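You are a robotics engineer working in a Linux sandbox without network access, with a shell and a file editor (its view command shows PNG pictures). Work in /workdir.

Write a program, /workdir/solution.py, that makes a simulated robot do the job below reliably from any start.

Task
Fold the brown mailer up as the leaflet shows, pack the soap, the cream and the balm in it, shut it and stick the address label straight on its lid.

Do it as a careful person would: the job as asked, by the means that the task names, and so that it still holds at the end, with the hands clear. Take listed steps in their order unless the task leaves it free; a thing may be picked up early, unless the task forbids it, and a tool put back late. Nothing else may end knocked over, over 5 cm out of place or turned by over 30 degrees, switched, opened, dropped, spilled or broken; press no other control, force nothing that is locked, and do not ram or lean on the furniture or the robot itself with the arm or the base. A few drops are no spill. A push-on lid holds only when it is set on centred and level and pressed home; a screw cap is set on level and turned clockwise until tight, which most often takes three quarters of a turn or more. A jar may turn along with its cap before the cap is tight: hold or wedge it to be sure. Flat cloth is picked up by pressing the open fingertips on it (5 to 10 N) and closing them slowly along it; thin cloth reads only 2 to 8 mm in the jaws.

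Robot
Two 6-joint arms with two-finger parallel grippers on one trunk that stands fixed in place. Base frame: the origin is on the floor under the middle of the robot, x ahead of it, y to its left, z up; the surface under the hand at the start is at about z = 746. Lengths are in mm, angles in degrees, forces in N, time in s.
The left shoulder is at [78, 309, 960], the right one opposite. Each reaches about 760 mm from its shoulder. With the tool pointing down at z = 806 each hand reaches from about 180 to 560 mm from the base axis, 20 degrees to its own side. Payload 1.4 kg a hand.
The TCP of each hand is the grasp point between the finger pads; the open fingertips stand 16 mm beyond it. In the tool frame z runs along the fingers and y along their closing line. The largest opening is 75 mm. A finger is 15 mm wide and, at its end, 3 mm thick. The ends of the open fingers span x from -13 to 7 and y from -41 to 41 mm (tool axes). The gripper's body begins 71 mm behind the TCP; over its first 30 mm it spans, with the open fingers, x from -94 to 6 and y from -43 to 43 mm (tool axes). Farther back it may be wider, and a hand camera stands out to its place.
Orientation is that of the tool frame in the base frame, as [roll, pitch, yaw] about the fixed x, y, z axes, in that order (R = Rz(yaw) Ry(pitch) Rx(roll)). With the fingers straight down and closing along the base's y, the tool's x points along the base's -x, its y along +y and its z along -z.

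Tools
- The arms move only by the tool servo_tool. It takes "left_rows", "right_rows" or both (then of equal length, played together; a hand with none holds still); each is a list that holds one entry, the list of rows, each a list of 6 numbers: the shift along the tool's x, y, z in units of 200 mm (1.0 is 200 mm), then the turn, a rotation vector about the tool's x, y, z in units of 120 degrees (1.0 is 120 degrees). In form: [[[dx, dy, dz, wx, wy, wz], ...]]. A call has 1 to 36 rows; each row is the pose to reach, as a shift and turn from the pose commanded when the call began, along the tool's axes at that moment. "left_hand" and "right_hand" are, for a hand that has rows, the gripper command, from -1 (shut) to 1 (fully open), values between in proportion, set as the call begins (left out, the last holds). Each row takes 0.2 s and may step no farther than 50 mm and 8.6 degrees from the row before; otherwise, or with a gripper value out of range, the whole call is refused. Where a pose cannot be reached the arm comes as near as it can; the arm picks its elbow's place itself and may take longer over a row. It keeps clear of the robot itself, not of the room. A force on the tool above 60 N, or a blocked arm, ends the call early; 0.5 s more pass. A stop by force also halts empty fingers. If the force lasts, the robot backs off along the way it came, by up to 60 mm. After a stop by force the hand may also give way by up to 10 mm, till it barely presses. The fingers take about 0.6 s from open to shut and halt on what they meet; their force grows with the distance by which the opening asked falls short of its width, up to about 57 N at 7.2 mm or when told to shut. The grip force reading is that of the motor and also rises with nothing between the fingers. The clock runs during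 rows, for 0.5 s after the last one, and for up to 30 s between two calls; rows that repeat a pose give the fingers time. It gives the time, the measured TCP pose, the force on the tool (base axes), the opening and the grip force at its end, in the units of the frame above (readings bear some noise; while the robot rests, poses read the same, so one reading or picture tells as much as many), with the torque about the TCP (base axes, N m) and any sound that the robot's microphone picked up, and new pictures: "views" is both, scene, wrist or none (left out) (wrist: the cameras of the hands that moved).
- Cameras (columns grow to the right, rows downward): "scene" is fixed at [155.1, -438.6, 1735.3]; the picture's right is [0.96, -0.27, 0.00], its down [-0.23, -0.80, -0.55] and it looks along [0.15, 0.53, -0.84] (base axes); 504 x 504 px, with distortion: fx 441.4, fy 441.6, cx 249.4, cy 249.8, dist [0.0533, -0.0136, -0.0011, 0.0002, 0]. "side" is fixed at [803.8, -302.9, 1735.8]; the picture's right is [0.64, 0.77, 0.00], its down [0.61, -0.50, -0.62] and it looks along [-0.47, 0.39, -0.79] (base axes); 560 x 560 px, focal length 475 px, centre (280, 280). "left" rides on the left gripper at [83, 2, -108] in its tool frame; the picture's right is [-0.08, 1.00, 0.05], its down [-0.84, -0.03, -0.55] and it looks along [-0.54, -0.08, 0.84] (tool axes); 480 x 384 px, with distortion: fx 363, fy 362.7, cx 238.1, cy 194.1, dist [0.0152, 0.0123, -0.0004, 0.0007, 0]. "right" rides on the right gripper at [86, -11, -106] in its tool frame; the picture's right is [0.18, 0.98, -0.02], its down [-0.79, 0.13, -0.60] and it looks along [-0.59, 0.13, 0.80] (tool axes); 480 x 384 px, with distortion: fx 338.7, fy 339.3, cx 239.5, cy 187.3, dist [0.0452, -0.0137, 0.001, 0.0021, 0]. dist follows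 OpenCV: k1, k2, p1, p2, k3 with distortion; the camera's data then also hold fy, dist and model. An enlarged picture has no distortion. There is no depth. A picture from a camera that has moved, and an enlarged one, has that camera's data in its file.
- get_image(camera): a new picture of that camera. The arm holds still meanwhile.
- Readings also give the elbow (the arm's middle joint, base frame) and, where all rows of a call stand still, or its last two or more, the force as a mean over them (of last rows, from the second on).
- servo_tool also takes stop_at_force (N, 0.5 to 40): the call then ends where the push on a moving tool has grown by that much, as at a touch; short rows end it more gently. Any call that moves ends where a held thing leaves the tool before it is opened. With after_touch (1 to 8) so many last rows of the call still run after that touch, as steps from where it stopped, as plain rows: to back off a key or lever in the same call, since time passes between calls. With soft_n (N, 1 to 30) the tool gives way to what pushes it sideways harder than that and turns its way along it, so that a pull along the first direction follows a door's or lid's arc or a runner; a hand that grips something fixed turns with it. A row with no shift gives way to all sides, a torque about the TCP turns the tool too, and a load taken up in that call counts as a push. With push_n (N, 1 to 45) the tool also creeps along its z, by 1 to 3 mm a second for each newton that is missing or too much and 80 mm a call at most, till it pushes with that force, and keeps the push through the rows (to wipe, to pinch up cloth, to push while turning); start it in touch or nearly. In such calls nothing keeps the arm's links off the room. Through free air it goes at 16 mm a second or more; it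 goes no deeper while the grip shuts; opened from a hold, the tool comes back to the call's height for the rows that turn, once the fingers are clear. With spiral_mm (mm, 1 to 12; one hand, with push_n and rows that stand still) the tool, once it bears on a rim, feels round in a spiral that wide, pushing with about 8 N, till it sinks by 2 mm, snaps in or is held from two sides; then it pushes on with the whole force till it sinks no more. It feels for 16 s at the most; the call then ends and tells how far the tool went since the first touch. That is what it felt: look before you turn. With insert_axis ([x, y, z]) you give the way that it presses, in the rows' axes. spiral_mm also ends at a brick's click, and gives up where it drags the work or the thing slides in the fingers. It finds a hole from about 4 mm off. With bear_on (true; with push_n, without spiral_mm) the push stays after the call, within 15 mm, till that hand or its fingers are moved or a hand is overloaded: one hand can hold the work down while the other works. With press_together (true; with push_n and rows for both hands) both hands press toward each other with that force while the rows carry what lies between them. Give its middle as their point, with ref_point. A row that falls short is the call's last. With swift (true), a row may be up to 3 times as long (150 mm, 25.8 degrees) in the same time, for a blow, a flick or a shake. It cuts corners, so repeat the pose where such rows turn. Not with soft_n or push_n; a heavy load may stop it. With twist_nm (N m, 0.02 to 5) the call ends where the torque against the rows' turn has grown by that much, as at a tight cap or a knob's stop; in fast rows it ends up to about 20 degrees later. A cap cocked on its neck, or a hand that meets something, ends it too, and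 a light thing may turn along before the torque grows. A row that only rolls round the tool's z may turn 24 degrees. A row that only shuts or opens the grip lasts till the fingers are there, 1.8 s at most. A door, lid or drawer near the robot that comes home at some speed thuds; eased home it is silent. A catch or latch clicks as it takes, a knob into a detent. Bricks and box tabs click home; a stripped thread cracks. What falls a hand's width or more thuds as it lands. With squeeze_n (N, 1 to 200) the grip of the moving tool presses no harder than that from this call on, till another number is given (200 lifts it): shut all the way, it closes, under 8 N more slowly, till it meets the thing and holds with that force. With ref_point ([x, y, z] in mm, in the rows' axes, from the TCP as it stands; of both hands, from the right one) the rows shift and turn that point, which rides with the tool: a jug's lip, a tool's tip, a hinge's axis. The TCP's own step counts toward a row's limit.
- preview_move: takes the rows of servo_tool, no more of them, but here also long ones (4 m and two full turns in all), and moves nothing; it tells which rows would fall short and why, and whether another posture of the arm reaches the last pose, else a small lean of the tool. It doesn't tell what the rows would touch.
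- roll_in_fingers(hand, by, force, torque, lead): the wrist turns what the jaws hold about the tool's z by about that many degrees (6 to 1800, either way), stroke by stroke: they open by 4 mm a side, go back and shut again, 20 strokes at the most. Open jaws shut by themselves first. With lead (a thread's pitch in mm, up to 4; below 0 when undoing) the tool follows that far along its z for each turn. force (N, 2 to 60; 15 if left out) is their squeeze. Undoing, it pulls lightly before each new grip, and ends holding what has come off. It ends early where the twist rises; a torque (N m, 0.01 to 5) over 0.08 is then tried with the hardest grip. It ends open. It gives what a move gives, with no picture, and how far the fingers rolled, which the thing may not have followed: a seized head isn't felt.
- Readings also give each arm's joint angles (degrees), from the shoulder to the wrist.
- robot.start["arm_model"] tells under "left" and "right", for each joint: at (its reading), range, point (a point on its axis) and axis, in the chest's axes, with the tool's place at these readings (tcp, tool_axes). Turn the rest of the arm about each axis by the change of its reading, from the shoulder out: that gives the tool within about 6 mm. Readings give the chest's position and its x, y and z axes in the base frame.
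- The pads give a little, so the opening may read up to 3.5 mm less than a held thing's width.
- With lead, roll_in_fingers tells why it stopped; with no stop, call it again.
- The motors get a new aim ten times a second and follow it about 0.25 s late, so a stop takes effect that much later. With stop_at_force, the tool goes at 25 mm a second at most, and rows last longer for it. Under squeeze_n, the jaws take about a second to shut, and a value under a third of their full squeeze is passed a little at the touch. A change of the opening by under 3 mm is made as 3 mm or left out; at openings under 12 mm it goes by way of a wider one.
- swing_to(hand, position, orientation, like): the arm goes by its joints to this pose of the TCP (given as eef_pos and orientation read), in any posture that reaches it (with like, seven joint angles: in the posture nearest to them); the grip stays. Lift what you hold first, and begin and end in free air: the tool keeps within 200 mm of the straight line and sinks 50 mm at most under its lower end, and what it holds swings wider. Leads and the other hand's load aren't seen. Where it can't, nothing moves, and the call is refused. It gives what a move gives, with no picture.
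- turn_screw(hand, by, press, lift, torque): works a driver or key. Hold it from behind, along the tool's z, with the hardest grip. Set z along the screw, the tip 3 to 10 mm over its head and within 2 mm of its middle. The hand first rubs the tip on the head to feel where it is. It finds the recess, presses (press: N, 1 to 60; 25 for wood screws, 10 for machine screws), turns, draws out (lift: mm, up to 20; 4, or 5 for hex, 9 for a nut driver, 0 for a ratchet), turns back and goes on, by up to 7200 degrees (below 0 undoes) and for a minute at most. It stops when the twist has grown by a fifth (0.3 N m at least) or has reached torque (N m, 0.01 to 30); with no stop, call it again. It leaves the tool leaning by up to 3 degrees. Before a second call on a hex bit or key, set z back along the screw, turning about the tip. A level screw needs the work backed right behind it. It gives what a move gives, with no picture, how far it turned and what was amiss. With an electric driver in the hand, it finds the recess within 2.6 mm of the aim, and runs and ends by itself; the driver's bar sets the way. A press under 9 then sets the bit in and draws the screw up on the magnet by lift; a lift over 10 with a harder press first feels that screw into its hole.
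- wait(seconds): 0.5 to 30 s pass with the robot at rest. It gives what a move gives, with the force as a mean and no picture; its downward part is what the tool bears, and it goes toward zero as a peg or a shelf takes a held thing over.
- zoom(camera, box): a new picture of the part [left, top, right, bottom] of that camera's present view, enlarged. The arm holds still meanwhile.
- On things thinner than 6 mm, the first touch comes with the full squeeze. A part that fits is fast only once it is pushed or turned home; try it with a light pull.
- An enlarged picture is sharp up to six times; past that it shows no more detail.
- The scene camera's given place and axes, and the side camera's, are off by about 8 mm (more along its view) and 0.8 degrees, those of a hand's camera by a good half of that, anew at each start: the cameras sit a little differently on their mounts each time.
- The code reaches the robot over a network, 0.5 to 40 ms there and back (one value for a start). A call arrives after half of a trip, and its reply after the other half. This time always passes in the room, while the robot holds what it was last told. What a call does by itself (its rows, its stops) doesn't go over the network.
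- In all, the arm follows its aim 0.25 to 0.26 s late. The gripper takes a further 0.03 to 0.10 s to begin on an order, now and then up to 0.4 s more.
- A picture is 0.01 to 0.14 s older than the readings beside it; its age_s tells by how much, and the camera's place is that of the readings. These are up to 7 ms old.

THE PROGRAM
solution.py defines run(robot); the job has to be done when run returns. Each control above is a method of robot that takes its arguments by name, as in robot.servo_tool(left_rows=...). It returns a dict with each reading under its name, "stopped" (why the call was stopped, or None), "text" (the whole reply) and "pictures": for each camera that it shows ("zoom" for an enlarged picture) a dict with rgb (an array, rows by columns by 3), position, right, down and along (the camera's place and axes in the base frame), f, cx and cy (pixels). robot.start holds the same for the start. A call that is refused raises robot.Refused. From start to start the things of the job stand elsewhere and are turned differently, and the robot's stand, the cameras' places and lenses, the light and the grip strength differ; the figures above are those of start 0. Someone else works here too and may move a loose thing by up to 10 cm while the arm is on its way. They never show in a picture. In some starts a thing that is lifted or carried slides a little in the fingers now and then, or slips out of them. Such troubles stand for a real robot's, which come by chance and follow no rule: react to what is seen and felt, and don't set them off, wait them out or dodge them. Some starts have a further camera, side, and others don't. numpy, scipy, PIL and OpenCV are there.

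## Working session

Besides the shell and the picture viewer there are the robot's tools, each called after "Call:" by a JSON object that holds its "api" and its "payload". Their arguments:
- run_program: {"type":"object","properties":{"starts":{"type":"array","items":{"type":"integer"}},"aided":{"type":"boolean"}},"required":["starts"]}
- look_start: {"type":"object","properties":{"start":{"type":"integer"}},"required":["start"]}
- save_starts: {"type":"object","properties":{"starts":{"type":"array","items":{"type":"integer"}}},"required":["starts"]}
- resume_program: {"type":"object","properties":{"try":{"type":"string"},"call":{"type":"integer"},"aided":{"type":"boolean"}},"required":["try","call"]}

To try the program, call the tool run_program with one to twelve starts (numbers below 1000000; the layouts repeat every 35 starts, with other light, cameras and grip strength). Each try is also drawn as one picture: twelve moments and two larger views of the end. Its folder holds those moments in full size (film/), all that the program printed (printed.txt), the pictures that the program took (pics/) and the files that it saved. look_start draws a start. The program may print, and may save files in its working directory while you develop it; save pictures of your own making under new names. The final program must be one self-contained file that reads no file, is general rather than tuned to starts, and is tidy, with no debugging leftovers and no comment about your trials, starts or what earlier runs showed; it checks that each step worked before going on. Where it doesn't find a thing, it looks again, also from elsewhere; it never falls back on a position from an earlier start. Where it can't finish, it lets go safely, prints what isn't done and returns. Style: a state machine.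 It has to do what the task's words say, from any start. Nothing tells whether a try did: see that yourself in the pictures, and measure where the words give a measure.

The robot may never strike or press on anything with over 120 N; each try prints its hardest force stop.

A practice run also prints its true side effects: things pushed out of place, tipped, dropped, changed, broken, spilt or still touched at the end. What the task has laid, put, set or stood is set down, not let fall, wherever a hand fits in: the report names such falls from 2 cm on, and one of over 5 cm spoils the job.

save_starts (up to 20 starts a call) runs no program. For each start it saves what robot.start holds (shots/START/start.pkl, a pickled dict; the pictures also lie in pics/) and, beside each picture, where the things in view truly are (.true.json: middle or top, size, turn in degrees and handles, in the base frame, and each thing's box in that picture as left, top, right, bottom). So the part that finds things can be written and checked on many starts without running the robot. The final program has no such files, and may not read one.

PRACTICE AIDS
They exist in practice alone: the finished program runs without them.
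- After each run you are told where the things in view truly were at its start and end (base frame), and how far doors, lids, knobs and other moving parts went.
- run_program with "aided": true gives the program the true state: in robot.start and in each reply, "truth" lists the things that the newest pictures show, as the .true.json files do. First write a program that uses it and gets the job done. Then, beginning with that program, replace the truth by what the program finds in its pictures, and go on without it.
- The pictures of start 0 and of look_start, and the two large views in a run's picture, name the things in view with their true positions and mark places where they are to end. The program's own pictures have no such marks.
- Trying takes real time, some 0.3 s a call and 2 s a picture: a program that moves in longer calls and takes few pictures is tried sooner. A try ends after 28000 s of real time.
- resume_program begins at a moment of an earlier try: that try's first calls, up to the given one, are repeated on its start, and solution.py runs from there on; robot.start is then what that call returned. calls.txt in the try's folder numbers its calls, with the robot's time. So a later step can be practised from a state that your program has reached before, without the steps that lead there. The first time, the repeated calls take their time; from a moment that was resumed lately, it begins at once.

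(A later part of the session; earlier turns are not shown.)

```bash
cd /workdir; tools/n | cut -c1-210
```

```text
[257 0s] choose right (30,) [0. 0.]
[259 560s] guide 2.1 r at [ 38.7 -2.2 193.2] err [-0.6 -2.2 -3.4] F [3.6 1.6 3.1] w 46.00 Lfront ear=90 Linner=100 Llid wing=92 Louter=90 Ltop=81 Rlid wing=90 back=91 box[389, -25, 746] yaw-1 tilt0 front=90 lid
[260 560s] guide 3.2 r at [ 37.1 -2.6 190.4] err [ 1.5 -2.6 0.5] F [5.7 2.5 4.8] w 46.00 tuck flap=57
[261 561s] guide 2.8 r at [ 34.5 -2.6 183.9] err [ 1.3 -2.6 1.3] F [2.1 0.7 4.2] w 46.00 tuck flap=68
[264 564s] guide 4.6 r at [ 27.9 -2.6 176.4] err [-4.2 -2.6 4. ] F [ 1.4 -0.2 5.2] w 46.00 Rtop=86 lid=11 tuck flap=77
[265 565s] guide 5.1 r at [ 24.3 -3.2 162.2] err [-9.2 -3.2 -0. ] F [-1.1 -0.3 6.2] w 46.00 lid=13 tuck flap=97
[266 566s] guide 5.3 r at [ 26.2 -3.8 145.4] err [-11.1 -3.8 -7.3] F [-4.3 0.1 3.7] w 46.40 box[392, -26, 746] yaw-1 tilt0 lid=7 tuck flap=119
[267 567s] tuck down r at [ 33.4 -3.7 136. ] err [-10.6 -3.7 -7.6] F [-3.2 -0.7 2.5] w 35.50 tuck flap=137
[268 569s] tuck pinched r at [ 51.2 -0.3 133. ] err [-5.6 -0.3 2.1] F [-3. -1.3 3.6] w 7.80 box[389, -23, 746] yaw0 tilt0 lid=1 tuck flap=172
[270 577s] tuck eased r at [ 40.8 -1.9 155.3] err [ 0.5 -1.9 -2.4] F [-3.2 -1.1 -2.9] w 46.00 box[392, -29, 768] yaw0 tilt3 lid=-2 tuck flap=130
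[272 580s] == CHECKPOINT tuck set Rinner=93 Router=90
[272 580s] choose right (40, 115) [0. 0.]
[273 582s] lid 0 r at [ 29.9 -4.4 141.7] err [ 0.1 -4.4 -10.3] F [-7.6 -2. -2.2] w 46.00 box[341, -11, 776] yaw-3 tilt21
[274 584s] lid 15 r at [ 4.1 -4.5 134.9] err [-5.3 -4.5 -8.4] F [-1.3 -1.7 0.1] w 46.00 box[343, -26, 752] yaw-1 tilt6
[275 585s] lid 30 r at [-11.3 -3.1 125.1] err [-3.3 -3.1 -4.5] F [ 0.2 -0.5 1.2] w 45.60 box[347, -26, 746] yaw0 tilt0 lid=4 tuck flap=131
[276 586s] lid 45 r at [-21.6 -1. 111.1] err [-0.3 -1. -0.8] F [2.6 0.1 2.6] w 45.60 box[333, -25, 746] yaw1 tilt0 lid=10 tuck flap=139
[277 587s] lid 55 r at [-20.5 1.2 107. ] err [6.9 1.2 8.7] F [0.9 0.7 4.9] w 46.00 box[332, -23, 746] yaw1 tilt0 lid=16 tuck flap=145
[278 588s] lid 64 r at [-17. 5.7 106.7] err [13.9 5.7 21.2] F [-0.2 -1.3 9.5] w 46.40 box[334, -20, 746] yaw1 tilt0 lid=22 tuck flap=150
[279 589s] lid 72 r at [-30.4 3.6 81. ] err [1.7 3.6 7.3] F [-1.4 1.3 4.7] w 46.00 box[352, -18, 746] yaw3 tilt0 lid=47 tuck flap=132
[280 590s] !! {'stopped': 'stopped in row 1 (right hand): the held thing left the tool; the commanded pose is now the measured one'}
[281 592s] rolled r at [-22.4 5. 95.7] err [16.4 5. 18.5] F [-2.3 0.5 6.4] w 46.40 box[356, -19, 747] yaw3 tilt1 lid=31 tuck flap=130
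[282 593s] opened r at [-28.7 5.8 91.5] err [19.5 5.8 19.4] F [-1.5 -1. 5.3] w 64.00 box[359, -21, 746] yaw6 tilt0 tuck flap=108
[283 594s] pressed r at [-22.1 12. 84.6] err [27.8 12. 29.8] F [-1.7 -2.1 11. ] w 64.40 box[365, -18, 751] yaw9 tilt5 lid=44 tuck flap=106
[283 594s] lid=44 tuck flap=106
[284 595s] pressed r at [-20.7 11.8 80.7] err [29.1 11.8 25.9] F [-1.9 -1.9 13.4] w 64.70 box[366, -18, 754] yaw9 tilt9 lid=49
[284 595s] lid=49 tuck flap=106
[285 596s] pressed r at [-23. 9.9 78. ] err [26.9 9.9 23.2] F [-2. -0.6 14.7] w 64.70 box[366, -18, 754] yaw9 tilt8
[285 596s] lid=49 tuck flap=106
[288 604s] !! {'stopped': 'stopped in row 3 (right hand): the held thing left the tool; the commanded pose is now the measured one'}
[289 605s] off r at [-50.9 -2.3 124.1] err [-1.1 -2.3 -0.8] F [ 0.2 0.3 -1. ] w 63.60 box[339, -27, 746] yaw8 tilt0 lid=24 tuck flap=100
[289 605s] lid=24 tuck flap=100
[291 615s] back=89 box[275, -321, 897] yaw239 tilt49 lid=20 tuck flap=134
[293 615s] == CHECKPOINT shut 
[293 615s] wall 114 cpu 1
```

```bash
cd /workdir
python3 - <<'E'
s=open('src/k_lid.py').read()
s=s.replace('''        self.shove(hand, [self.forked(hand, lean, 92, opening, 112)] * 2, [np.zeros(3)] * 2, 40, opening)
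        st(self, "tuck eased", hand)  # TRACE
''','''        shut = self.arms[hand].goal
        self.rig.play({hand: [shifted(shut, -k * self.place[:3, 0]) for k in (10, 20, 28, 28)]}, {hand: 74})
        self.rig.line(hand, [shifted(self.arms[hand].goal, 55 * EZ)])
        st(self, "tuck eased", hand)  # TRACE
''').replace('''        for a in (0, 15, 30, 45, 55, 64, 72):
''','''        self.go(hand, self.forked(hand, lean, tilt, opening, 100, 0, 16), opening)
        for a in (0, 15, 30, 45, 55, 64, 72):
''')
open('src/k_lid.py','w').write(s)
E
tools/bm e18 052_start31/ck_257.pkl 31 3
```

```text
[291 42s] TRUE 
[293 42s] == CHECKPOINT shut TRUE 
[293 42s] wall 1 cpu 1
```

Call:
{"api": "resume_program", "payload": {"try": "052_start31", "call": 257, "aided": true}}

```text
start 31: the program ran to its end; ended at 617 s after 37 calls; force stops 0; side effects: order lid is still touched; order flap is still touched; picture: runs/054_start31/film.png
truly, at the start (base frame, mm): brown mailer middle [376.0, -38.0, 746.0], turned -91.0 degrees; soap middle [579.0, 367.0, 759.0], turned -118.0 degrees; brown mailer inside top [380.0, -38.0, 747.0], turned -91.0 degrees; cream middle [484.0, 358.0, 760.0], turned 49.0 degrees; balm middle [420.0, 368.0, 759.0], turned -140.0 degrees; address label middle [374.0, -398.0, 819.0], turned -81.0 degrees; label feeder middle [399.0, -394.0, 782.0], turned -81.0 degrees; teal t-shirt middle [297.0, -599.0, 781.0], its own corners (two of the hem, then the upper outer ends) [[291.0, -678.0, 746.0], [285.0, -605.0, 746.0], [393.0, -556.0, 745.0], [210.0, -647.0, 745.0]], the middle of its top edge [315.0, -516.0, 749.0], 19% lying open; brown mailer right inner wall middle [374.0, -237.0, 746.0], turned to 0.0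 degrees (shut 90.0, open 0.0); brown mailer right wall top middle [374.0, -203.0, 746.0], turned to 0.0 degrees (shut 90.0, open 0.0); washcloth middle [508.0, -575.0, 766.0], its own corners [[493.0, -622.0, 747.0], [571.0, -539.0, 747.0], [474.0, -552.0, 784.0], [410.0, -638.0, 747.0]], 28% lying open; brown mailer right front ear middle [288.0, -157.0, 746.0], turned to -0.0 degrees (shut 90.0, open 0.0); brown mailer right outer wall middle [375.0, -168.0, 746.0], turned to -0.0 degrees (shut 90.0, open 0.0); order board middle [484.0, 379.0, 747.0], turned -88.0 degrees; brown mailer right back ear middle [462.0, -159.0, 746.0], turned to 0.0 degrees (shut 90.0, open 0.0); left drawer of the table middle [431.0, 290.0, 649.0], slid to 0.0 (shut 0.0, open 310.0)
truly, at the end (base frame, mm): brown mailer middle [269.0, -369.0, 862.0], turned 147.0 degrees; soap middle [579.0, 367.0, 759.0], turned -118.0 degrees; brown mailer inside top [267.0, -372.0, 863.0], turned 147.0 degrees; cream middle [484.0, 358.0, 760.0], turned 49.0 degrees; balm middle [420.0, 368.0, 759.0], turned -140.0 degrees; address label middle [374.0, -398.0, 819.0], turned -81.0 degrees; brown mailer lid middle [246.0, -435.0, 963.0], turned to 16.7 degrees (shut 90.0, open 0.0); brown mailer tuck flap middle [252.0, -433.0, 990.0], turned to 172.0 degrees (shut 90.0, open 0.0); brown mailer right lid wing middle [187.0, -369.0, 977.0], turned to 90.3 degrees (shut 90.0, open 0.0); brown mailer back wall middle [237.0, -423.0, 879.0], turned to 89.4 degrees (shut 90.0, open 0.0); brown mailer left lid wing middle [330.0, -462.0, 949.0], turned to 91.8 degrees (shut 90.0, open 0.0); brown mailer right wall top middle [191.0, -335.0, 939.0], turned to 86.0 degrees (shut 90.0, open 0.0); brown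 mailer left wall top middle [348.0, -438.0, 908.0], turned to 81.1 degrees (shut 90.0, open 0.0); brown mailer front wall middle [301.0, -333.0, 906.0], turned to 89.7 degrees (shut 90.0, open 0.0); brown mailer right outer wall middle [188.0, -325.0, 909.0], turned to 89.6 degrees (shut 90.0, open 0.0); brown mailer left inner wall middle [345.0, -427.0, 879.0], turned to 98.2 degrees (shut 90.0, open 0.0)
truly, parts that move: brown mailer right inner wall turns from 90 (shut) to 0 (open) degrees: 0 at the start, 0 to 93.3 on the way, 93.3 at the end; brown mailer right wall top turns from 90 (shut) to 0 (open) degrees: 0 at the start, 0 to 86.1 on the way, 86 at the end; brown mailer right front ear turns from 90 (shut) to 0 (open) degrees: -0 at the start, -0 to -0 on the way, -0 at the end; brown mailer right outer wall turns from 90 (shut) to 0 (open) degrees: -0 at the start, -0 to 89.6 on the way, 89.6 at the end; brown mailer right back ear turns from 90 (shut) to 0 (open) degrees: 0 at the start, 0 to 0 on the way, 0 at the end; left drawer of the table slides from 0 (shut) to 310 (open) mm: 0 at the start, 0 to 0 on the way, 0 at the end; brown mailer left front ear turns from 90 (shut) to 0 (open) degrees: 89.5 at the start, 89.5 to 89.5 on the way, 89.5 at the end; brown mailer left wall top turns from 90 (shut) to 0 (open) degrees: 80.9 at the start, 80.9 to 81.1 on the way, 81.1 at the end
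```

```bash
cd /workdir; tools/n | tail -n +8 | cut -c1-210
```

```text
[267 567s] tuck down r at [ 32.7 -3.5 136.7] err [-11.3 -3.5 -6.9] F [-2.5 0. 2.8] w 35.50 box[392, -26, 746] yaw0 tilt0 tuck flap=136
[268 569s] tuck pinched r at [ 49.7 0.4 132.9] err [-7.1 0.4 2. ] F [-2.8 -1.7 3.5] w 7.80 box[388, -23, 746] yaw0 tilt0 lid=2 tuck flap=172
[271 578s] tuck eased r at [ 28.8 -1.5 186.6] err [ 0. -1.5 0.8] F [-5.1 -2.8 -2.4] w 73.30 tuck flap=103
[273 582s] look [-1. 2. 1.] Rinner=93
[273 582s] == CHECKPOINT tuck set 
[273 582s] choose right (45, 115) [0. 0.]
[275 584s] lid 0 r at [ 35. -0.8 145. ] err [-2.4 -0.8 -2.3] F [0.5 1.8 2.9] w 45.60 box[386, -21, 746] yaw0 tilt0 tuck flap=121
[276 586s] lid 15 r at [ 17.3 -0.4 137.9] err [ 0.7 -0.4 -1.7] F [6.2 0.9 0.8] w 45.60 box[377, -21, 746] yaw0 tilt0 lid=5 tuck flap=129
[277 587s] lid 30 r at [ -0.1 -1. 125.3] err [ 1.4 -1. -1.5] F [3.4 0.1 0.9] w 45.60 box[360, -21, 746] yaw0 tilt0 tuck flap=131
[278 589s] lid 45 r at [-10.8 -0.1 113.7] err [ 5. -0.1 3.9] F [3.2 2.2 0.7] w 46.00 box[351, -21, 746] yaw1 tilt0 lid=13 tuck flap=135
[279 590s] lid 55 r at [-10.9 3. 109.6] err [11.6 3. 13. ] F [-0.5 -2.6 7.1] w 46.00 box[351, -19, 746] yaw1 tilt0 lid=19 tuck flap=141
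[280 591s] lid 64 r at [-20.1 3.9 93.3] err [6.5 3.9 9.4] F [-0.6 0.5 6.1] w 45.60 box[362, -16, 746] yaw4 tilt0 lid=38 tuck flap=132
[281 592s] lid 72 r at [-24. 5.1 83.6] err [ 4.5 5.1 11.4] F [ 0.4 -0.6 1.7] w 46.00 box[365, -15, 746] yaw4 tilt0 lid=47
[282 593s] rolled r at [-15.2 7.5 99.9] err [19.9 7.5 23.8] F [-3. -0.9 4.8] w 46.00 box[365, -15, 746] yaw5 tilt0 lid=32
[283 594s] opened r at [-22.3 8.4 94.6] err [22.3 8.4 23.2] F [-0.5 -0.9 4.5] w 64.40 box[369, -16, 746] yaw9 tilt0 lid=33 tuck flap=106
[284 596s] pressed r at [-17. 14. 89.] err [30.2 14. 34.7] F [-2.8 -1.5 10.4] w 64.00 box[378, -10, 746] yaw11 tilt0 lid=39
[284 596s] lid=39 tuck flap=105
[285 597s] pressed r at [-19. 12.8 86.4] err [28.2 12.8 32.2] F [-0.5 0.9 10.8] w 64.00 
[285 597s] lid=39 tuck flap=105
[286 598s] pressed r at [-20.8 8.5 77.9] err [26.4 8.5 23.6] F [-2. -0.4 15.8] w 65.10 box[378, -14, 746] yaw14 tilt0 lid=45 tuck flap=112
[286 598s] lid=45 tuck flap=112
[289 606s] !! {'stopped': 'stopped in row 4 (right hand): the held thing left the tool; the commanded pose is now the measured one'}
[290 607s] off r at [-49. -0.6 124. ] err [-1.8 -0.6 -0.3] F [ 0.9 0.5 -1.7] w 64.00 box[339, -27, 746] yaw11 tilt0 lid=23 tuck flap=102
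[290 607s] lid=23 tuck flap=102
[292 617s] back=89 box[269, -369, 862] yaw237 tilt17 lid=17 tuck flap=172
[294 617s] == CHECKPOINT shut 
[294 617s] wall 105 cpu 1
```

```bash
cd /workdir
python3 - <<'E'
s=open('src/k_lid.py').read()
s=s.replace('''        opening, tuck = 46, self.angles["tuck"]
        lean, = self.choose(hand, [(b / 150, (b,)) for b in range(0, 51, 5)],
                            [(lambda b, k=k: self.forked(hand, b, 92, opening, *k), self.shape({"tuck": k[0]}), opening)
                             for k in ((tuck, 0, 12), (140,))], False, ["tuck", "lid"])
''','''        opening, tuck = 46, self.angles["tuck"]

        def pinched(lean, lid, opening=7):
            return fork(self.rim("lid", (TUCK_AT - 42, 0), 0, self.shape({"lid": lid})), SIGN[hand], opening, 90, -SIGN[hand] * lean)

        lean, swing = self.choose(
            hand, [(b / 150 + (75 - e) / 30, (b, e)) for b in range(0, 51, 5) for e in range(55, 76, 5)],
            [(lambda b, e: self.forked(hand, b, 92, opening, tuck, 0, 12), self.angles, opening),
             (pinched, self.shape({"lid": 65}), 7)], False, ["tuck", "lid", "left wing", "right wing"])
''')
s=s.replace('''        self.rig.call("wait", seconds=6)
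        shut = self.arms[hand].goal
        self.rig.play({hand: [shifted(shut, -k * self.place[:3, 0]) for k in (10, 20, 28, 28)]}, {hand: 74})
        self.rig.line(hand, [shifted(self.arms[hand].goal, 55 * EZ)])
''','''        self.park(other(hand))
        for a in np.linspace(0, swing, 5)[1:]:
            self.rig.line(hand, [pinched(lean, k) for k in np.linspace(a - 12, a, 3)], 50, push=(0, 0, -3))
            st(self, "swung", hand)  # TRACE
        self.rig.call("wait", seconds=5)
        rest = SPRING * (swing - 11)
        self.rig.line(hand, [pinched(lean, a) for a in np.linspace(swing, rest, 7)], 50, push=(0, 0, -1))
        self.rig.play({hand: [pinched(lean, rest, w) for w in (27, 47, 64, 64)]}, {hand: 74})
        self.rig.line(hand, [shifted(self.arms[hand].goal, 55 * self.panel("lid", self.shape({"lid": rest}))[:3, 0])])
''').replace('''self.angles["tuck"] = 104''','''self.angles.update(tuck=103, lid=rest)''')
s=s.replace('''             for k in (0, 72)], False''','''             for k in (lid, 72)], False''').replace('''        opening = 46
''','''        opening, lid = 46, self.angles["lid"]
''').replace("opening, 100, 0, 16), opening)","opening, bend, lid) @ frame(p=(0, 0, -30)), opening)").replace("for a in (0, 15, 30, 45, 55, 64, 72):","for a in (lid, 48, 56, 64, 72):")
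open('src/k_lid.py','w').write(s)
E
sed -i "s/job.park('left'); //; s/job.park('right'); rig.call/rig.call/" exp/e18.py
tools/bm e18 052_start31/ck_257.pkl 31 10
```

```text
[257 0s] choose right (30, 60) [0. 0.]
[278 25s] == CHECKPOINT tuck set TRUE 
[278 25s] choose right (0, 115) [0. 0.]
[287 36s]  TRUE 
[288 37s]  TRUE 
[289 38s]  TRUE 
[292 41s] TRUE 
[293 41s] TRUE 
[295 41s] == CHECKPOINT shut TRUE 
[295 41s] wall 1 cpu 1
```

Call:
{"api": "resume_program", "payload": {"try": "052_start31", "call": 257, "aided": true}}

```text
start 31: the program ran to its end; ended at 615 s after 38 calls; force stops 0; side effects: none; picture: runs/055_start31/film.png
truly, at the start (base frame, mm): brown mailer middle [376.0, -38.0, 746.0], turned -91.0 degrees; soap middle [579.0, 367.0, 759.0], turned -118.0 degrees; brown mailer inside top [380.0, -38.0, 747.0], turned -91.0 degrees; cream middle [484.0, 358.0, 760.0], turned 49.0 degrees; balm middle [420.0, 368.0, 759.0], turned -140.0 degrees; address label middle [374.0, -398.0, 819.0], turned -81.0 degrees; label feeder middle [399.0, -394.0, 782.0], turned -81.0 degrees; teal t-shirt middle [297.0, -599.0, 781.0], its own corners (two of the hem, then the upper outer ends) [[291.0, -678.0, 746.0], [285.0, -605.0, 746.0], [393.0, -556.0, 745.0], [210.0, -647.0, 745.0]], the middle of its top edge [315.0, -516.0, 749.0], 19% lying open; brown mailer right inner wall middle [374.0, -237.0, 746.0], turned to 0.0 degrees (shut 90.0, open 0.0); brown mailer right wall top middle [374.0, -203.0, 746.0], turned to 0.0 degrees (shut 90.0, open 0.0); washcloth middle [508.0, -575.0, 766.0], its own corners [[493.0, -622.0, 747.0], [571.0, -539.0, 747.0], [474.0, -552.0, 784.0], [410.0, -638.0, 747.0]], 28% lying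 open; brown mailer right front ear middle [288.0, -157.0, 746.0], turned to -0.0 degrees (shut 90.0, open 0.0); brown mailer right outer wall middle [375.0, -168.0, 746.0], turned to -0.0 degrees (shut 90.0, open 0.0); order board middle [484.0, 379.0, 747.0], turned -88.0 degrees; brown mailer right back ear middle [462.0, -159.0, 746.0], turned to 0.0 degrees (shut 90.0, open 0.0); left drawer of the table middle [431.0, 290.0, 649.0], slid to 0.0 (shut 0.0, open 310.0)
truly, at the end (base frame, mm): brown mailer middle [398.0, -19.0, 746.0], turned -89.0 degrees; soap middle [579.0, 367.0, 759.0], turned -118.0 degrees; cream middle [484.0, 358.0, 760.0], turned 49.0 degrees; balm middle [420.0, 368.0, 759.0], turned -140.0 degrees; address label middle [374.0, -398.0, 819.0], turned -81.0 degrees; brown mailer tuck flap middle [349.0, -20.0, 829.0], turned to 105.1 degrees (shut 90.0, open 0.0); brown mailer lid middle [404.0, -19.0, 833.0], turned to 63.1 degrees (shut 90.0, open 0.0); brown mailer front wall middle [341.0, -20.0, 777.0], turned to 89.5 degrees (shut 90.0, open 0.0); brown mailer right lid wing middle [394.0, -106.0, 812.0], turned to 90.5 degrees (shut 90.0, open 0.0); brown mailer left lid wing middle [392.0, 67.0, 812.0], turned to 92.0 degrees (shut 90.0, open 0.0); brown mailer right wall top middle [399.0, -114.0, 809.0], turned to 86.0 degrees (shut 90.0, open 0.0); brown mailer left wall top middle [397.0, 76.0, 809.0], turned to 81.1 degrees (shut 90.0, open 0.0); brown mailer right front ear middle [367.0, -114.0, 776.0], turned to 89.6 degrees (shut 90.0, open 0.0); brown mailer left front ear middle [365.0, 76.0, 776.0], turned to 89.5 degrees (shut 90.0, open 0.0); brown mailer right inner wall middle [399.0, -110.0, 778.0], turned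 to 93.3 degrees (shut 90.0, open 0.0); brown mailer left inner wall middle [397.0, 72.0, 779.0], turned to 98.2 degrees (shut 90.0, open 0.0)
truly, parts that move: brown mailer right inner wall turns from 90 (shut) to 0 (open) degrees: 0 at the start, 0 to 93.3 on the way, 93.3 at the end; brown mailer right wall top turns from 90 (shut) to 0 (open) degrees: 0 at the start, 0 to 86.1 on the way, 86 at the end; brown mailer right front ear turns from 90 (shut) to 0 (open) degrees: -0 at the start, -0 to 89.6 on the way, 89.6 at the end; brown mailer right outer wall turns from 90 (shut) to 0 (open) degrees: -0 at the start, -0 to -0 on the way, -0 at the end; brown mailer right back ear turns from 90 (shut) to 0 (open) degrees: 0 at the start, 0 to 0 on the way, 0 at the end; left drawer of the table slides from 0 (shut) to 310 (open) mm: 0 at the start, 0 to 0 on the way, 0 at the end; brown mailer left front ear turns from 90 (shut) to 0 (open) degrees: 89.5 at the start, 89.5 to 89.5 on the way, 89.5 at the end; brown mailer left wall top turns from 90 (shut) to 0 (open) degrees: 80.9 at the start, 80.9 to 81.1 on the way, 81.1 at the end
```

```bash
cd /workdir; tools/n | tail -n +8 | cut -c1-210
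```

```text
[267 567s] tuck down r at [ 33.8 -2.7 140. ] err [-10.2 -2.7 -3.6] F [-2.5 -0.5 2.4] w 35.50 box[391, -26, 746] yaw-1 tilt0 tuck flap=134
[268 569s] tuck pinched r at [ 50.7 0.8 135.5] err [-6.1 0.8 4.7] F [-2.2 0.2 3.4] w 7.40 box[388, -23, 746] yaw0 tilt1 lid=2 tuck flap=172
[270 573s] swung r at [ 32.9 0.3 132.5] err [-4.7 0.3 4.4] F [0. 1.7 6.7] w 7.40 Rinner=93 box[388, -23, 746] yaw0 tilt0 lid=15
[271 574s] swung r at [ 19.6 2.1 124. ] err [-2.2 2.1 3. ] F [2.1 1.3 4. ] w 7.40 box[393, -21, 746] yaw0 tilt0 lid=30
[272 575s] swung r at [ 5.2 2.4 110. ] err [-3.1 2.4 -0. ] F [ 1.2 -0.8 5.7] w 7.40 box[395, -20, 746] yaw0 tilt0 lid=46
[273 576s] swung r at [-4.2 1.8 94.1] err [-2.4 1.8 -1.8] F [2.1 1.8 0.3] w 7.40 box[395, -21, 746] yaw0 tilt0 lid=61
[277 586s] tuck eased r at [-32.8 1.2 153.6] err [-0.4 1.2 1.3] F [-0.8 -0.9 -1.4] w 74.10 box[404, -20, 746] yaw0 tilt0 lid=34 tuck flap=104
[278 587s] look [14.9 5.3 1. ] 
[278 587s] == CHECKPOINT tuck set 
[278 587s] choose right (0, 115) [0. 0.]
[280 591s] lid 34.3 r at [-10.2 -1.1 119. ] err [-3.7 -1.1 -3. ] F [1.3 1.7 0.6] w 46.00 box[407, -20, 746] yaw0 tilt0 lid=39 tuck flap=109
[281 592s] lid 48 r at [-18.3 -1.6 103.3] err [ 0.1 -1.6 -2.3] F [3.4 3.6 0.8] w 46.40 box[407, -21, 746] yaw0 tilt0 lid=50 tuck flap=112
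[282 593s] lid 56 r at [-23.2 -1.1 94.1] err [ 0.2 -1.1 -0.8] F [2.1 3. 1.2] w 46.40 box[406, -20, 746] yaw1 tilt0 lid=56
[283 594s] lid 64 r at [-25.7 -1.4 83.3] err [ 1.2 -1.4 -0.3] F [0.7 3.9 1.6] w 46.40 lid=62 tuck flap=115
[284 595s] lid 72 r at [-25.9 -1. 76.2] err [ 2.8 -1. 4.3] F [ 0.8 -0.2 3.9] w 46.00 lid=66 tuck flap=118
[285 596s] rolled r at [-32.7 -1.1 78.5] err [ 2.6 -1.1 2.8] F [-2.5 -3.8 2.3] w 46.40 lid=69 tuck flap=104
[286 598s] opened r at [-38.9 0.5 74.4] err [5.9 0.5 3.4] F [-0.8 -2.3 1.2] w 64.40 box[404, -20, 746] yaw1 tilt0
[287 599s] pressed r at [-43.5 0.1 54.6] err [3.9 0.1 0.7] F [1. 0.1 3. ] w 64.40 box[403, -20, 746] yaw1 tilt0 lid=87
[287 599s] lid=87 tuck flap=103
[288 600s] pressed r at [-46.9 -1.1 48.9] err [ 0.5 -1.1 -4.9] F [0.7 1.6 6.9] w 64.40 box[401, -21, 746] yaw1 tilt0 lid=92
[288 600s] lid=92 tuck flap=103
[289 601s] pressed r at [-47.6 -1.5 47.4] err [-0.2 -1.5 -6.4] F [ 0. 0.1 12.1] w 64.70 
[289 601s] lid=92 tuck flap=103
[292 609s] off r at [-46.9 -1.7 126.1] err [ 0.5 -1.7 2.3] F [-0.8 -0.2 -0.8] w 64.40 box[398, -19, 746] yaw1 tilt0 lid=63 tuck flap=105
[292 609s] lid=63 tuck flap=105
[293 614s] lid=63 tuck flap=105
[295 614s] == CHECKPOINT shut Rfront ear=90
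[295 614s] wall 90 cpu 1
```

```bash
cd /workdir
cp src/k_lid.py exp/k_lid_pinch_tuck.txt
python3 - <<'E'
s=open('src/f_moves.py').read()
a=s.index("    def guide")
s=s[:a]+'''    def guide(self, hand, poses, pushes, speed=40, gain=1.0):
        """Shove through the poses one by one, and scale the pushes to what it takes to keep up."""
        for pose, push in zip(poses, pushes):
            self.shove(hand, [pose], [gain * push], speed)
            gain = np.clip(gain + 0.7 * self.arms[hand].lag() @ push / (push @ push + 2), 0.5, 1.8)
            st(self, "guide %.1f" % gain, hand)  # TRACE
        return gain
'''
open('src/f_moves.py','w').write(s)
s=open('src/k_lid.py').read()
s=s.replace("[crease[:3, :3] @ unit(vec(0, -opening, k)) for k in steps], 2.5, (1, 8))","[2.2 * crease[:3, :3] @ unit(vec(0, -opening, k)) for k in steps])")
a=s.index("    def forked")
s=s[:a]+'''    def shut_lid(self, hand, bend=122):
        """Two fingertips take the corner between lid and tuck, which curls the tuck in, and swing it into the box.

        The tuck is bent no more than it must be: its spring against the front wall keeps the lid down.
        """
        s, opening, tuck = SIGN[hand], 44, self.angles["tuck"]

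        def corner(lid):
            return self.rim("lid", (TUCK_AT, 0), 0, self.shape({"lid": lid}))

        def at(lean, tuck, lid, off=0.0):
            tilt = min(92 + lid, 180 - bend / 2)
            tip = polar(42, tuck) + polar(MID + off, tuck - 90) + (0, MID)
            return fork(corner(lid), s, opening, tilt, -s * lean, *(tip + polar(opening, -tilt)))

        def curl(steps, gain):
            pushes = [force * self.place[:3, :3] @ rot(EY, -back) @ -EZ for _, _, force, back in steps]
            return self.guide(hand, [at(lean, *k[:2]) for k in steps], pushes, gain=gain)

        lean, = self.choose(hand, [(b / 150, (b,)) for b in range(0, 51, 5)],
                            [(lambda b, k=k: at(b, *k), self.shape({"tuck": k[0], "lid": k[1]}), opening)
                             for k in ((tuck, 0, 14), (bend, 72))], False, ["tuck", "lid", "front"])
        self.go(hand, at(lean, tuck, 0, 14), opening)
        gain = curl([(55, 3, 2.3, -12), (66, 5, 3, -2), (76, 6, 3.5, 2)], 1.0)
        self.rig.grip(other(hand), 20, 2)
        self.rig.line(other(hand), [self.arms[other(hand)].goal @ frame(p=(0, 0, -60))])
        self.park(other(hand))
        gain = curl([(90, 10, 4.8, 2), (104, 15, 5, 2), (116, 21, 4.6, 2), (bend, 29, 3.8, 2), (bend, 38, 3, 2),
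                     (bend, 47, 2.5, 2), (bend, 56, 2.2, 2), (bend, 64, 2, 2), (bend, 72, 2, 2)], gain)

        def on_lid(lid, tilt, opening):
            return fork(corner(lid), s, opening, tilt, -s * lean, -42)

        self.shove(hand, [on_lid(76, 140, opening)], [-3 * EZ], 40)
        st(self, "rolled", hand)  # TRACE
        self.shove(hand, [on_lid(78, 145, 64)] * 2, [-3 * EZ] * 2, 40, 64)
        st(self, "opened", hand)  # TRACE
        for force in (5, 10):
            self.shove(hand, [on_lid(90, 160, 64)] * 2, [-force * EZ] * 2, 40)
            st(self, "pressed", hand); note(self.rig.heard, tr("lid", "tuck flap"))  # TRACE
        self.rig.call("wait", seconds=5)
        self.lift_off(hand, 70)
        st(self, "off", hand); note(tr("lid", "tuck flap"))  # TRACE
'''
open('src/k_lid.py','w').write(s)
E
cat > exp/e18.py <<'E'
def main(robot):
    job=revive(Closer,robot); rig=job.rig; true_obstacles(job); rig.heard=''; true_look(job)
    job.shut_lid('right'); job.angles.update(lid=90,tuck=90)
    for k in range(2): rig.call('wait',seconds=10); note(tr('lid','tuck flap'))
    true_look(job); job.park('right'); snap(job,130,at=(0,0,60)); checkpoint(job,'shut')
E
tools/bm e18 052_start31/ck_257.pkl 31 10
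```

```text
[258 0s] choose right (30,) [0. 0.]
[277 24s]  TRUE 
[278 25s]  TRUE 
[281 27s] TRUE 
[282 27s] TRUE 
[283 27s] TRUE 
[287 32s] == CHECKPOINT shut TRUE 
[287 32s] wall 0 cpu 1
```

Call:
{"api": "resume_program", "payload": {"try": "052_start31", "call": 257, "aided": true}}

```text
start 31: the program ran to its end; ended at 616 s after 30 calls; force stops 0; side effects: none; picture: runs/056_start31/film.png
truly, at the start (base frame, mm): brown mailer middle [376.0, -38.0, 746.0], turned -91.0 degrees; soap middle [579.0, 367.0, 759.0], turned -118.0 degrees; brown mailer inside top [380.0, -38.0, 747.0], turned -91.0 degrees; cream middle [484.0, 358.0, 760.0], turned 49.0 degrees; balm middle [420.0, 368.0, 759.0], turned -140.0 degrees; address label middle [374.0, -398.0, 819.0], turned -81.0 degrees; label feeder middle [399.0, -394.0, 782.0], turned -81.0 degrees; teal t-shirt middle [297.0, -599.0, 781.0], its own corners (two of the hem, then the upper outer ends) [[291.0, -678.0, 746.0], [285.0, -605.0, 746.0], [393.0, -556.0, 745.0], [210.0, -647.0, 745.0]], the middle of its top edge [315.0, -516.0, 749.0], 19% lying open; brown mailer right inner wall middle [374.0, -237.0, 746.0], turned to 0.0 degrees (shut 90.0, open 0.0); brown mailer right wall top middle [374.0, -203.0, 746.0], turned to 0.0 degrees (shut 90.0, open 0.0); washcloth middle [508.0, -575.0, 766.0], its own corners [[493.0, -622.0, 747.0], [571.0, -539.0, 747.0], [474.0, -552.0, 784.0], [410.0, -638.0, 747.0]], 28% lying open; brown mailer right front ear middle [288.0, -157.0, 746.0], turned to -0.0 degrees (shut 90.0, open 0.0); brown mailer right outer wall middle [375.0, -168.0, 746.0], turned to -0.0 degrees (shut 90.0, open 0.0); order board middle [484.0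, 379.0, 747.0], turned -88.0 degrees; brown mailer right back ear middle [462.0, -159.0, 746.0], turned to 0.0 degrees (shut 90.0, open 0.0); left drawer of the table middle [431.0, 290.0, 649.0], slid to 0.0 (shut 0.0, open 310.0)
truly, at the end (base frame, mm): brown mailer middle [423.0, -22.0, 746.0], turned -90.0 degrees; soap middle [579.0, 367.0, 759.0], turned -118.0 degrees; cream middle [484.0, 358.0, 760.0], turned 49.0 degrees; balm middle [420.0, 368.0, 759.0], turned -140.0 degrees; address label middle [374.0, -398.0, 819.0], turned -81.0 degrees; label feeder middle [399.0, -394.0, 782.0], turned -81.0 degrees; teal t-shirt middle [297.0, -599.0, 781.0], its own corners (two of the hem, then the upper outer ends) [[291.0, -678.0, 746.0], [285.0, -605.0, 746.0], [393.0, -556.0, 745.0], [210.0, -647.0, 745.0]], the middle of its top edge [315.0, -516.0, 749.0], 19% lying open; order board middle [484.0, 379.0, 747.0], turned -88.0 degrees; washcloth middle [508.0, -575.0, 766.0], its own corners [[493.0, -622.0, 747.0], [571.0, -539.0, 747.0], [474.0, -552.0, 784.0], [410.0, -638.0, 747.0]], 28% lying open; right drawer of the table middle [392.0, -309.0, 649.0], slid to 0.0 (shut 0.0, open 310.0); brown mailer right lid wing middle [420.0, -109.0, 823.0], turned to 90.5 degrees (shut 90.0, open 0.0); brown mailer right wall top middle [423.0, -118.0, 809.0], turned to 86.1 degrees (shut 90.0, open 0.0); brown mailer right front ear middle [392.0, -117.0, 776.0], turned to 89.6 degrees (shut 90.0, open 0.0); brown mailer right outer wall middle [423.0, -121.0, 778.0], turned to 89.6 degrees (shut 90.0, open 0.0); brown mailer right inner wall middle [423.0, -114.0, 778.0], turned to 93.3 degrees (shut 90.0, open 0.0); brown mailer tuck flap middle [363.0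, -22.0, 871.0], turned to 44.0 degrees (shut 90.0, open 0.0)
truly, parts that move: brown mailer right inner wall turns from 90 (shut) to 0 (open) degrees: 0 at the start, 0 to 93.3 on the way, 93.3 at the end; brown mailer right wall top turns from 90 (shut) to 0 (open) degrees: 0 at the start, 0 to 86.1 on the way, 86.1 at the end; brown mailer right front ear turns from 90 (shut) to 0 (open) degrees: -0 at the start, -0 to 89.6 on the way, 89.6 at the end; brown mailer right outer wall turns from 90 (shut) to 0 (open) degrees: -0 at the start, -0 to 89.6 on the way, 89.6 at the end; brown mailer right back ear turns from 90 (shut) to 0 (open) degrees: 0 at the start, 0 to 0 on the way, 0 at the end; left drawer of the table slides from 0 (shut) to 310 (open) mm: 0 at the start, 0 to 0 on the way, 0 at the end; brown mailer left front ear turns from 90 (shut) to 0 (open) degrees: 89.5 at the start, 89.5 to 89.5 on the way, 89.5 at the end; brown mailer left wall top turns from 90 (shut) to 0 (open) degrees: 80.9 at the start, 80.9 to 81 on the way, 81 at the end
```

```bash
cd /workdir; tools/n | tail -n +2 | cut -c1-210
```

```text
[258 556s] choose right (30,) [0. 0.]
[260 560s] guide 0.7 r at [ 36.4 -2.5 192.2] err [-1.9 -2.5 -3.2] F [-2.9 -1.2 0.5] w 44.10 lid=7 tuck flap=52
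[261 562s] guide 0.7 r at [ 32.4 -2.3 187.2] err [ 2.3 -2.3 0.4] F [3. 0.1 3.3] w 44.10 tuck flap=62
[262 562s] guide 0.7 r at [ 30.5 -2.5 180.9] err [ 4.4 -2.5 2.1] F [6.2 1.9 4.8] w 44.10 tuck flap=73
[266 569s] guide 0.7 r at [ 13.5 -2.6 167. ] err [-4.8 -2.6 2.4] F [1.6 0. 4.5] w 44.10 Rinner=93 Rtop=86 lid=17 tuck flap=80
[267 570s] guide 1.0 r at [ 2.3 -3.4 151.2] err [-10.9 -3.4 1.8] F [-0.6 -0.3 3.4] w 44.10 lid=25 tuck flap=90
[268 571s] guide 0.8 r at [ -2.3 -4.3 133.1] err [-12.4 -4.3 -2.1] F [-6.3 -2.8 2.6] w 44.50 box[401, -25, 746] yaw0 tilt0 lid=37
[269 572s] guide 0.7 r at [ -6.2 -1.5 119.1] err [-10.6 -1.5 -4.2] F [1.1 1. 2.6] w 44.10 box[414, -24, 746] yaw0 tilt0 lid=54 tuck flap=65
[270 573s] guide 0.6 r at [-11. -1.3 111.5] err [-7. -1.3 -3. ] F [2.8 0.9 1.6] w 44.10 box[416, -24, 746] yaw0 tilt0 lid=60
[271 574s] guide 1.1 r at [-15.9 -0.7 103.6] err [-4.7 -0.7 -0.7] F [1.1 1.9 0.9] w 44.10 lid=65 tuck flap=63
[272 575s] guide 0.8 r at [-24.1 -3. 89. ] err [-7.5 -3. -4.2] F [0.9 1.8 0.2] w 44.10 box[418, -24, 746] yaw0 tilt0 lid=71
[273 576s] guide 1.1 r at [-26.5 -2.5 77.1] err [-6.6 -2.5 -5.7] F [-0.4 -0.3 0.6] w 43.70 box[420, -24, 746] yaw0 tilt0 lid=77
[274 577s] guide 1.2 r at [-28.5 -3.3 63.7] err [-6.8 -3.3 -8.2] F [-0.1 -0.1 2.1] w 44.10 box[422, -24, 746] yaw0 tilt0 lid=82 tuck flap=61
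[275 578s] rolled r at [-31.3 -2.4 68.2] err [-4.1 -2.4 -4.2] F [1.3 1.1 0.1] w 44.10 tuck flap=49
[276 579s] opened r at [-37.9 -2.4 65.7] err [-0.4 -2.4 -1.6] F [ 0. -0.7 1.1] w 64.00 
[277 580s] pressed r at [-36.5 -0.5 58.4] err [ 3.4 -0.5 3.2] F [-2.2 -0.2 6.2] w 64.00 box[424, -22, 746] yaw-1 tilt0 lid=86 tuck flap=41
[277 580s] lid=86 tuck flap=41
[278 581s] pressed r at [-36.9 -0.9 56.2] err [ 3. -0.9 1. ] F [-2.2 -0.8 13.8] w 64.00 tuck flap=34
[278 581s] lid=87 tuck flap=34
[281 589s] off r at [-38.9 -1. 124.7] err [ 0.9 -1. -0.4] F [-0.3 -0.9 -0.4] w 64.00 box[421, -21, 746] yaw-1 tilt0 lid=54 tuck flap=44
[281 589s] lid=54 tuck flap=44
[282 600s] lid=54 tuck flap=44
[283 610s] lid=54 tuck flap=44
[284 611s] look [31.9 4.6 0. ] 
[287 616s] == CHECKPOINT shut Rfront ear=90 Router=90 box[423, -22, 746] yaw0 tilt0
[287 616s] wall 71 cpu 1
```

```bash
cd /workdir
python3 - <<'E'
s=open('src/f_moves.py').read()
a=s.index("    def guide")
s=s[:a]+'''    def guide(self, hand, poses, pushes, speed=40, extra=np.zeros(3)):
        """Shove through the poses one by one, and add to the pushes what it takes to keep up."""
        for pose, push in zip(poses, pushes):
            self.shove(hand, [pose], [push + extra], speed)
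            extra = np.clip(extra + 0.6 * self.arms[hand].lag(), -2.5, 2.5)
            st(self, "guide %s" % extra, hand)  # TRACE
        return extra
'''
open('src/f_moves.py','w').write(s)
s=open('src/k_lid.py').read()
a=s.index("        def curl"); b=s.index("        def on_lid")
s=s[:a]+'''        lean, = self.choose(hand, [(b / 150, (b,)) for b in range(0, 51, 5)],
                            [(lambda b, k=k: at(b, *k), self.shape({"tuck": k[0], "lid": k[1]}), opening)
                             for k in ((tuck, 0, 14), (bend, 72))], False, ["tuck", "lid", "front"])
        self.go(hand, at(lean, tuck, 0, 14), opening)
        ahead = self.place[:3, 0]
        self.guide(hand, [at(lean, a, 5) for a in (55, 66, 76)], [-0.4 * ahead - 1.8 * EZ, -2.2 * EZ, -2.6 * EZ])
        mate = other(hand)
        self.rig.grip(mate, 20, 2)
        self.rig.line(mate, [self.arms[mate].goal @ frame(p=(0, 0, -60))])
        self.angles.update(tuck=76, lid=5)
        backstop, = self.plan(mate, [self.behind("back", (106, 0), {})])
        self.go(mate, shifted(backstop, 15 * ahead), 0, [backstop], 40)
        origin, extra = self.place, np.zeros(3)
        for tuck, lid in [(90, 5), (104, 6), (bend - 4, 10)] + [(bend, a) for a in (20, 30, 40, 49, 57, 65, 72)]:
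            shape = self.shape({"tuck": tuck, "lid": lid})
            push = 3.7 * self.panel("tuck", shape)[:3, 2] + 1.6 * (lid > 12) * self.panel("lid", shape)[:3, 2] + extra
            path = through(self.arms[hand].goal, [at(lean, tuck, lid)], 40)
            pushes = np.linspace(self.arms[hand].push, push, len(path) + 1)[1:]
            self.rig.play({hand: path, mate: [backstop]}, None,
                          {hand: pushes, mate: [-0.7 * max(p @ ahead, 0) * ahead for p in pushes]})
            self.place = shifted(origin, ((self.arms[mate].tip - apply(backstop, TIP)) @ ahead) * ahead)
            extra = np.clip(extra + 0.6 * self.arms[hand].lag(at(lean, tuck, lid)), -2.5, 2.5)
            st(self, f"swing {tuck} {lid} {extra} {gap(origin, self.place)[0]:.1f}", hand)  # TRACE

'''+s[b:]
s=s.replace('''        self.shove(hand, [on_lid(76, 140, opening)], [-3 * EZ], 40)
''','''        self.rig.play({hand: through(self.arms[hand].goal, [on_lid(76, 140, opening)], 40), mate: [backstop]}, None,
                      {hand: [-3 * EZ]})
''').replace("bend=122","bend=118")
s=s.replace('''        self.lift_off(hand, 70)
''','''        self.rig.line(mate, [shifted(backstop, 20 * ahead)])
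        self.lift_off(hand, 70)
''')
open('src/k_lid.py','w').write(s)
s=open('src/c_rig.py').read()
s=s.replace('''    def lag(self):''','''    def lag(self, pose=None):''').replace('''        return np.linalg.lstsq(leads / FRICTION[:, None], (self.wanted - self.q)''','''        wanted = self.wanted if pose is None else self.joints(pose, self.slack)
        return np.linalg.lstsq(leads / FRICTION[:, None], (wanted - self.q)''')
open('src/c_rig.py','w').write(s)
E
sed -i "s/job.park('right')/job.park('right'); job.park('left')/" exp/e18.py
tools/bm e18 052_start31/ck_257.pkl 31 10
```

```text
[258 0s] choose right (30,) [0. 0.]
[264 8s] plan left ['69/55/144'] [0.4]
[264 8s] search left 4 [ -28.1 -555.1]
[264 8s] obot) | job.shut_lid('right'); job.angles.update(lid=90,tuck=90) | self.go(mate, shifted(backstop, 15 * ahead), 0, [backstop], 40) | self.rig.play({hand: path}, None if grip is None else {hand: grip}) | args = {h + "_rows": [self.arms[h].rows(p[part], pushes[h][part])] for h, p in paths.items()} | raise Failure(f"the {self.hand} hand cannot reach its next pose") | sol.Failure: the left hand cannot reach its next pose
[264 8s] wall 20 cpu 21
```

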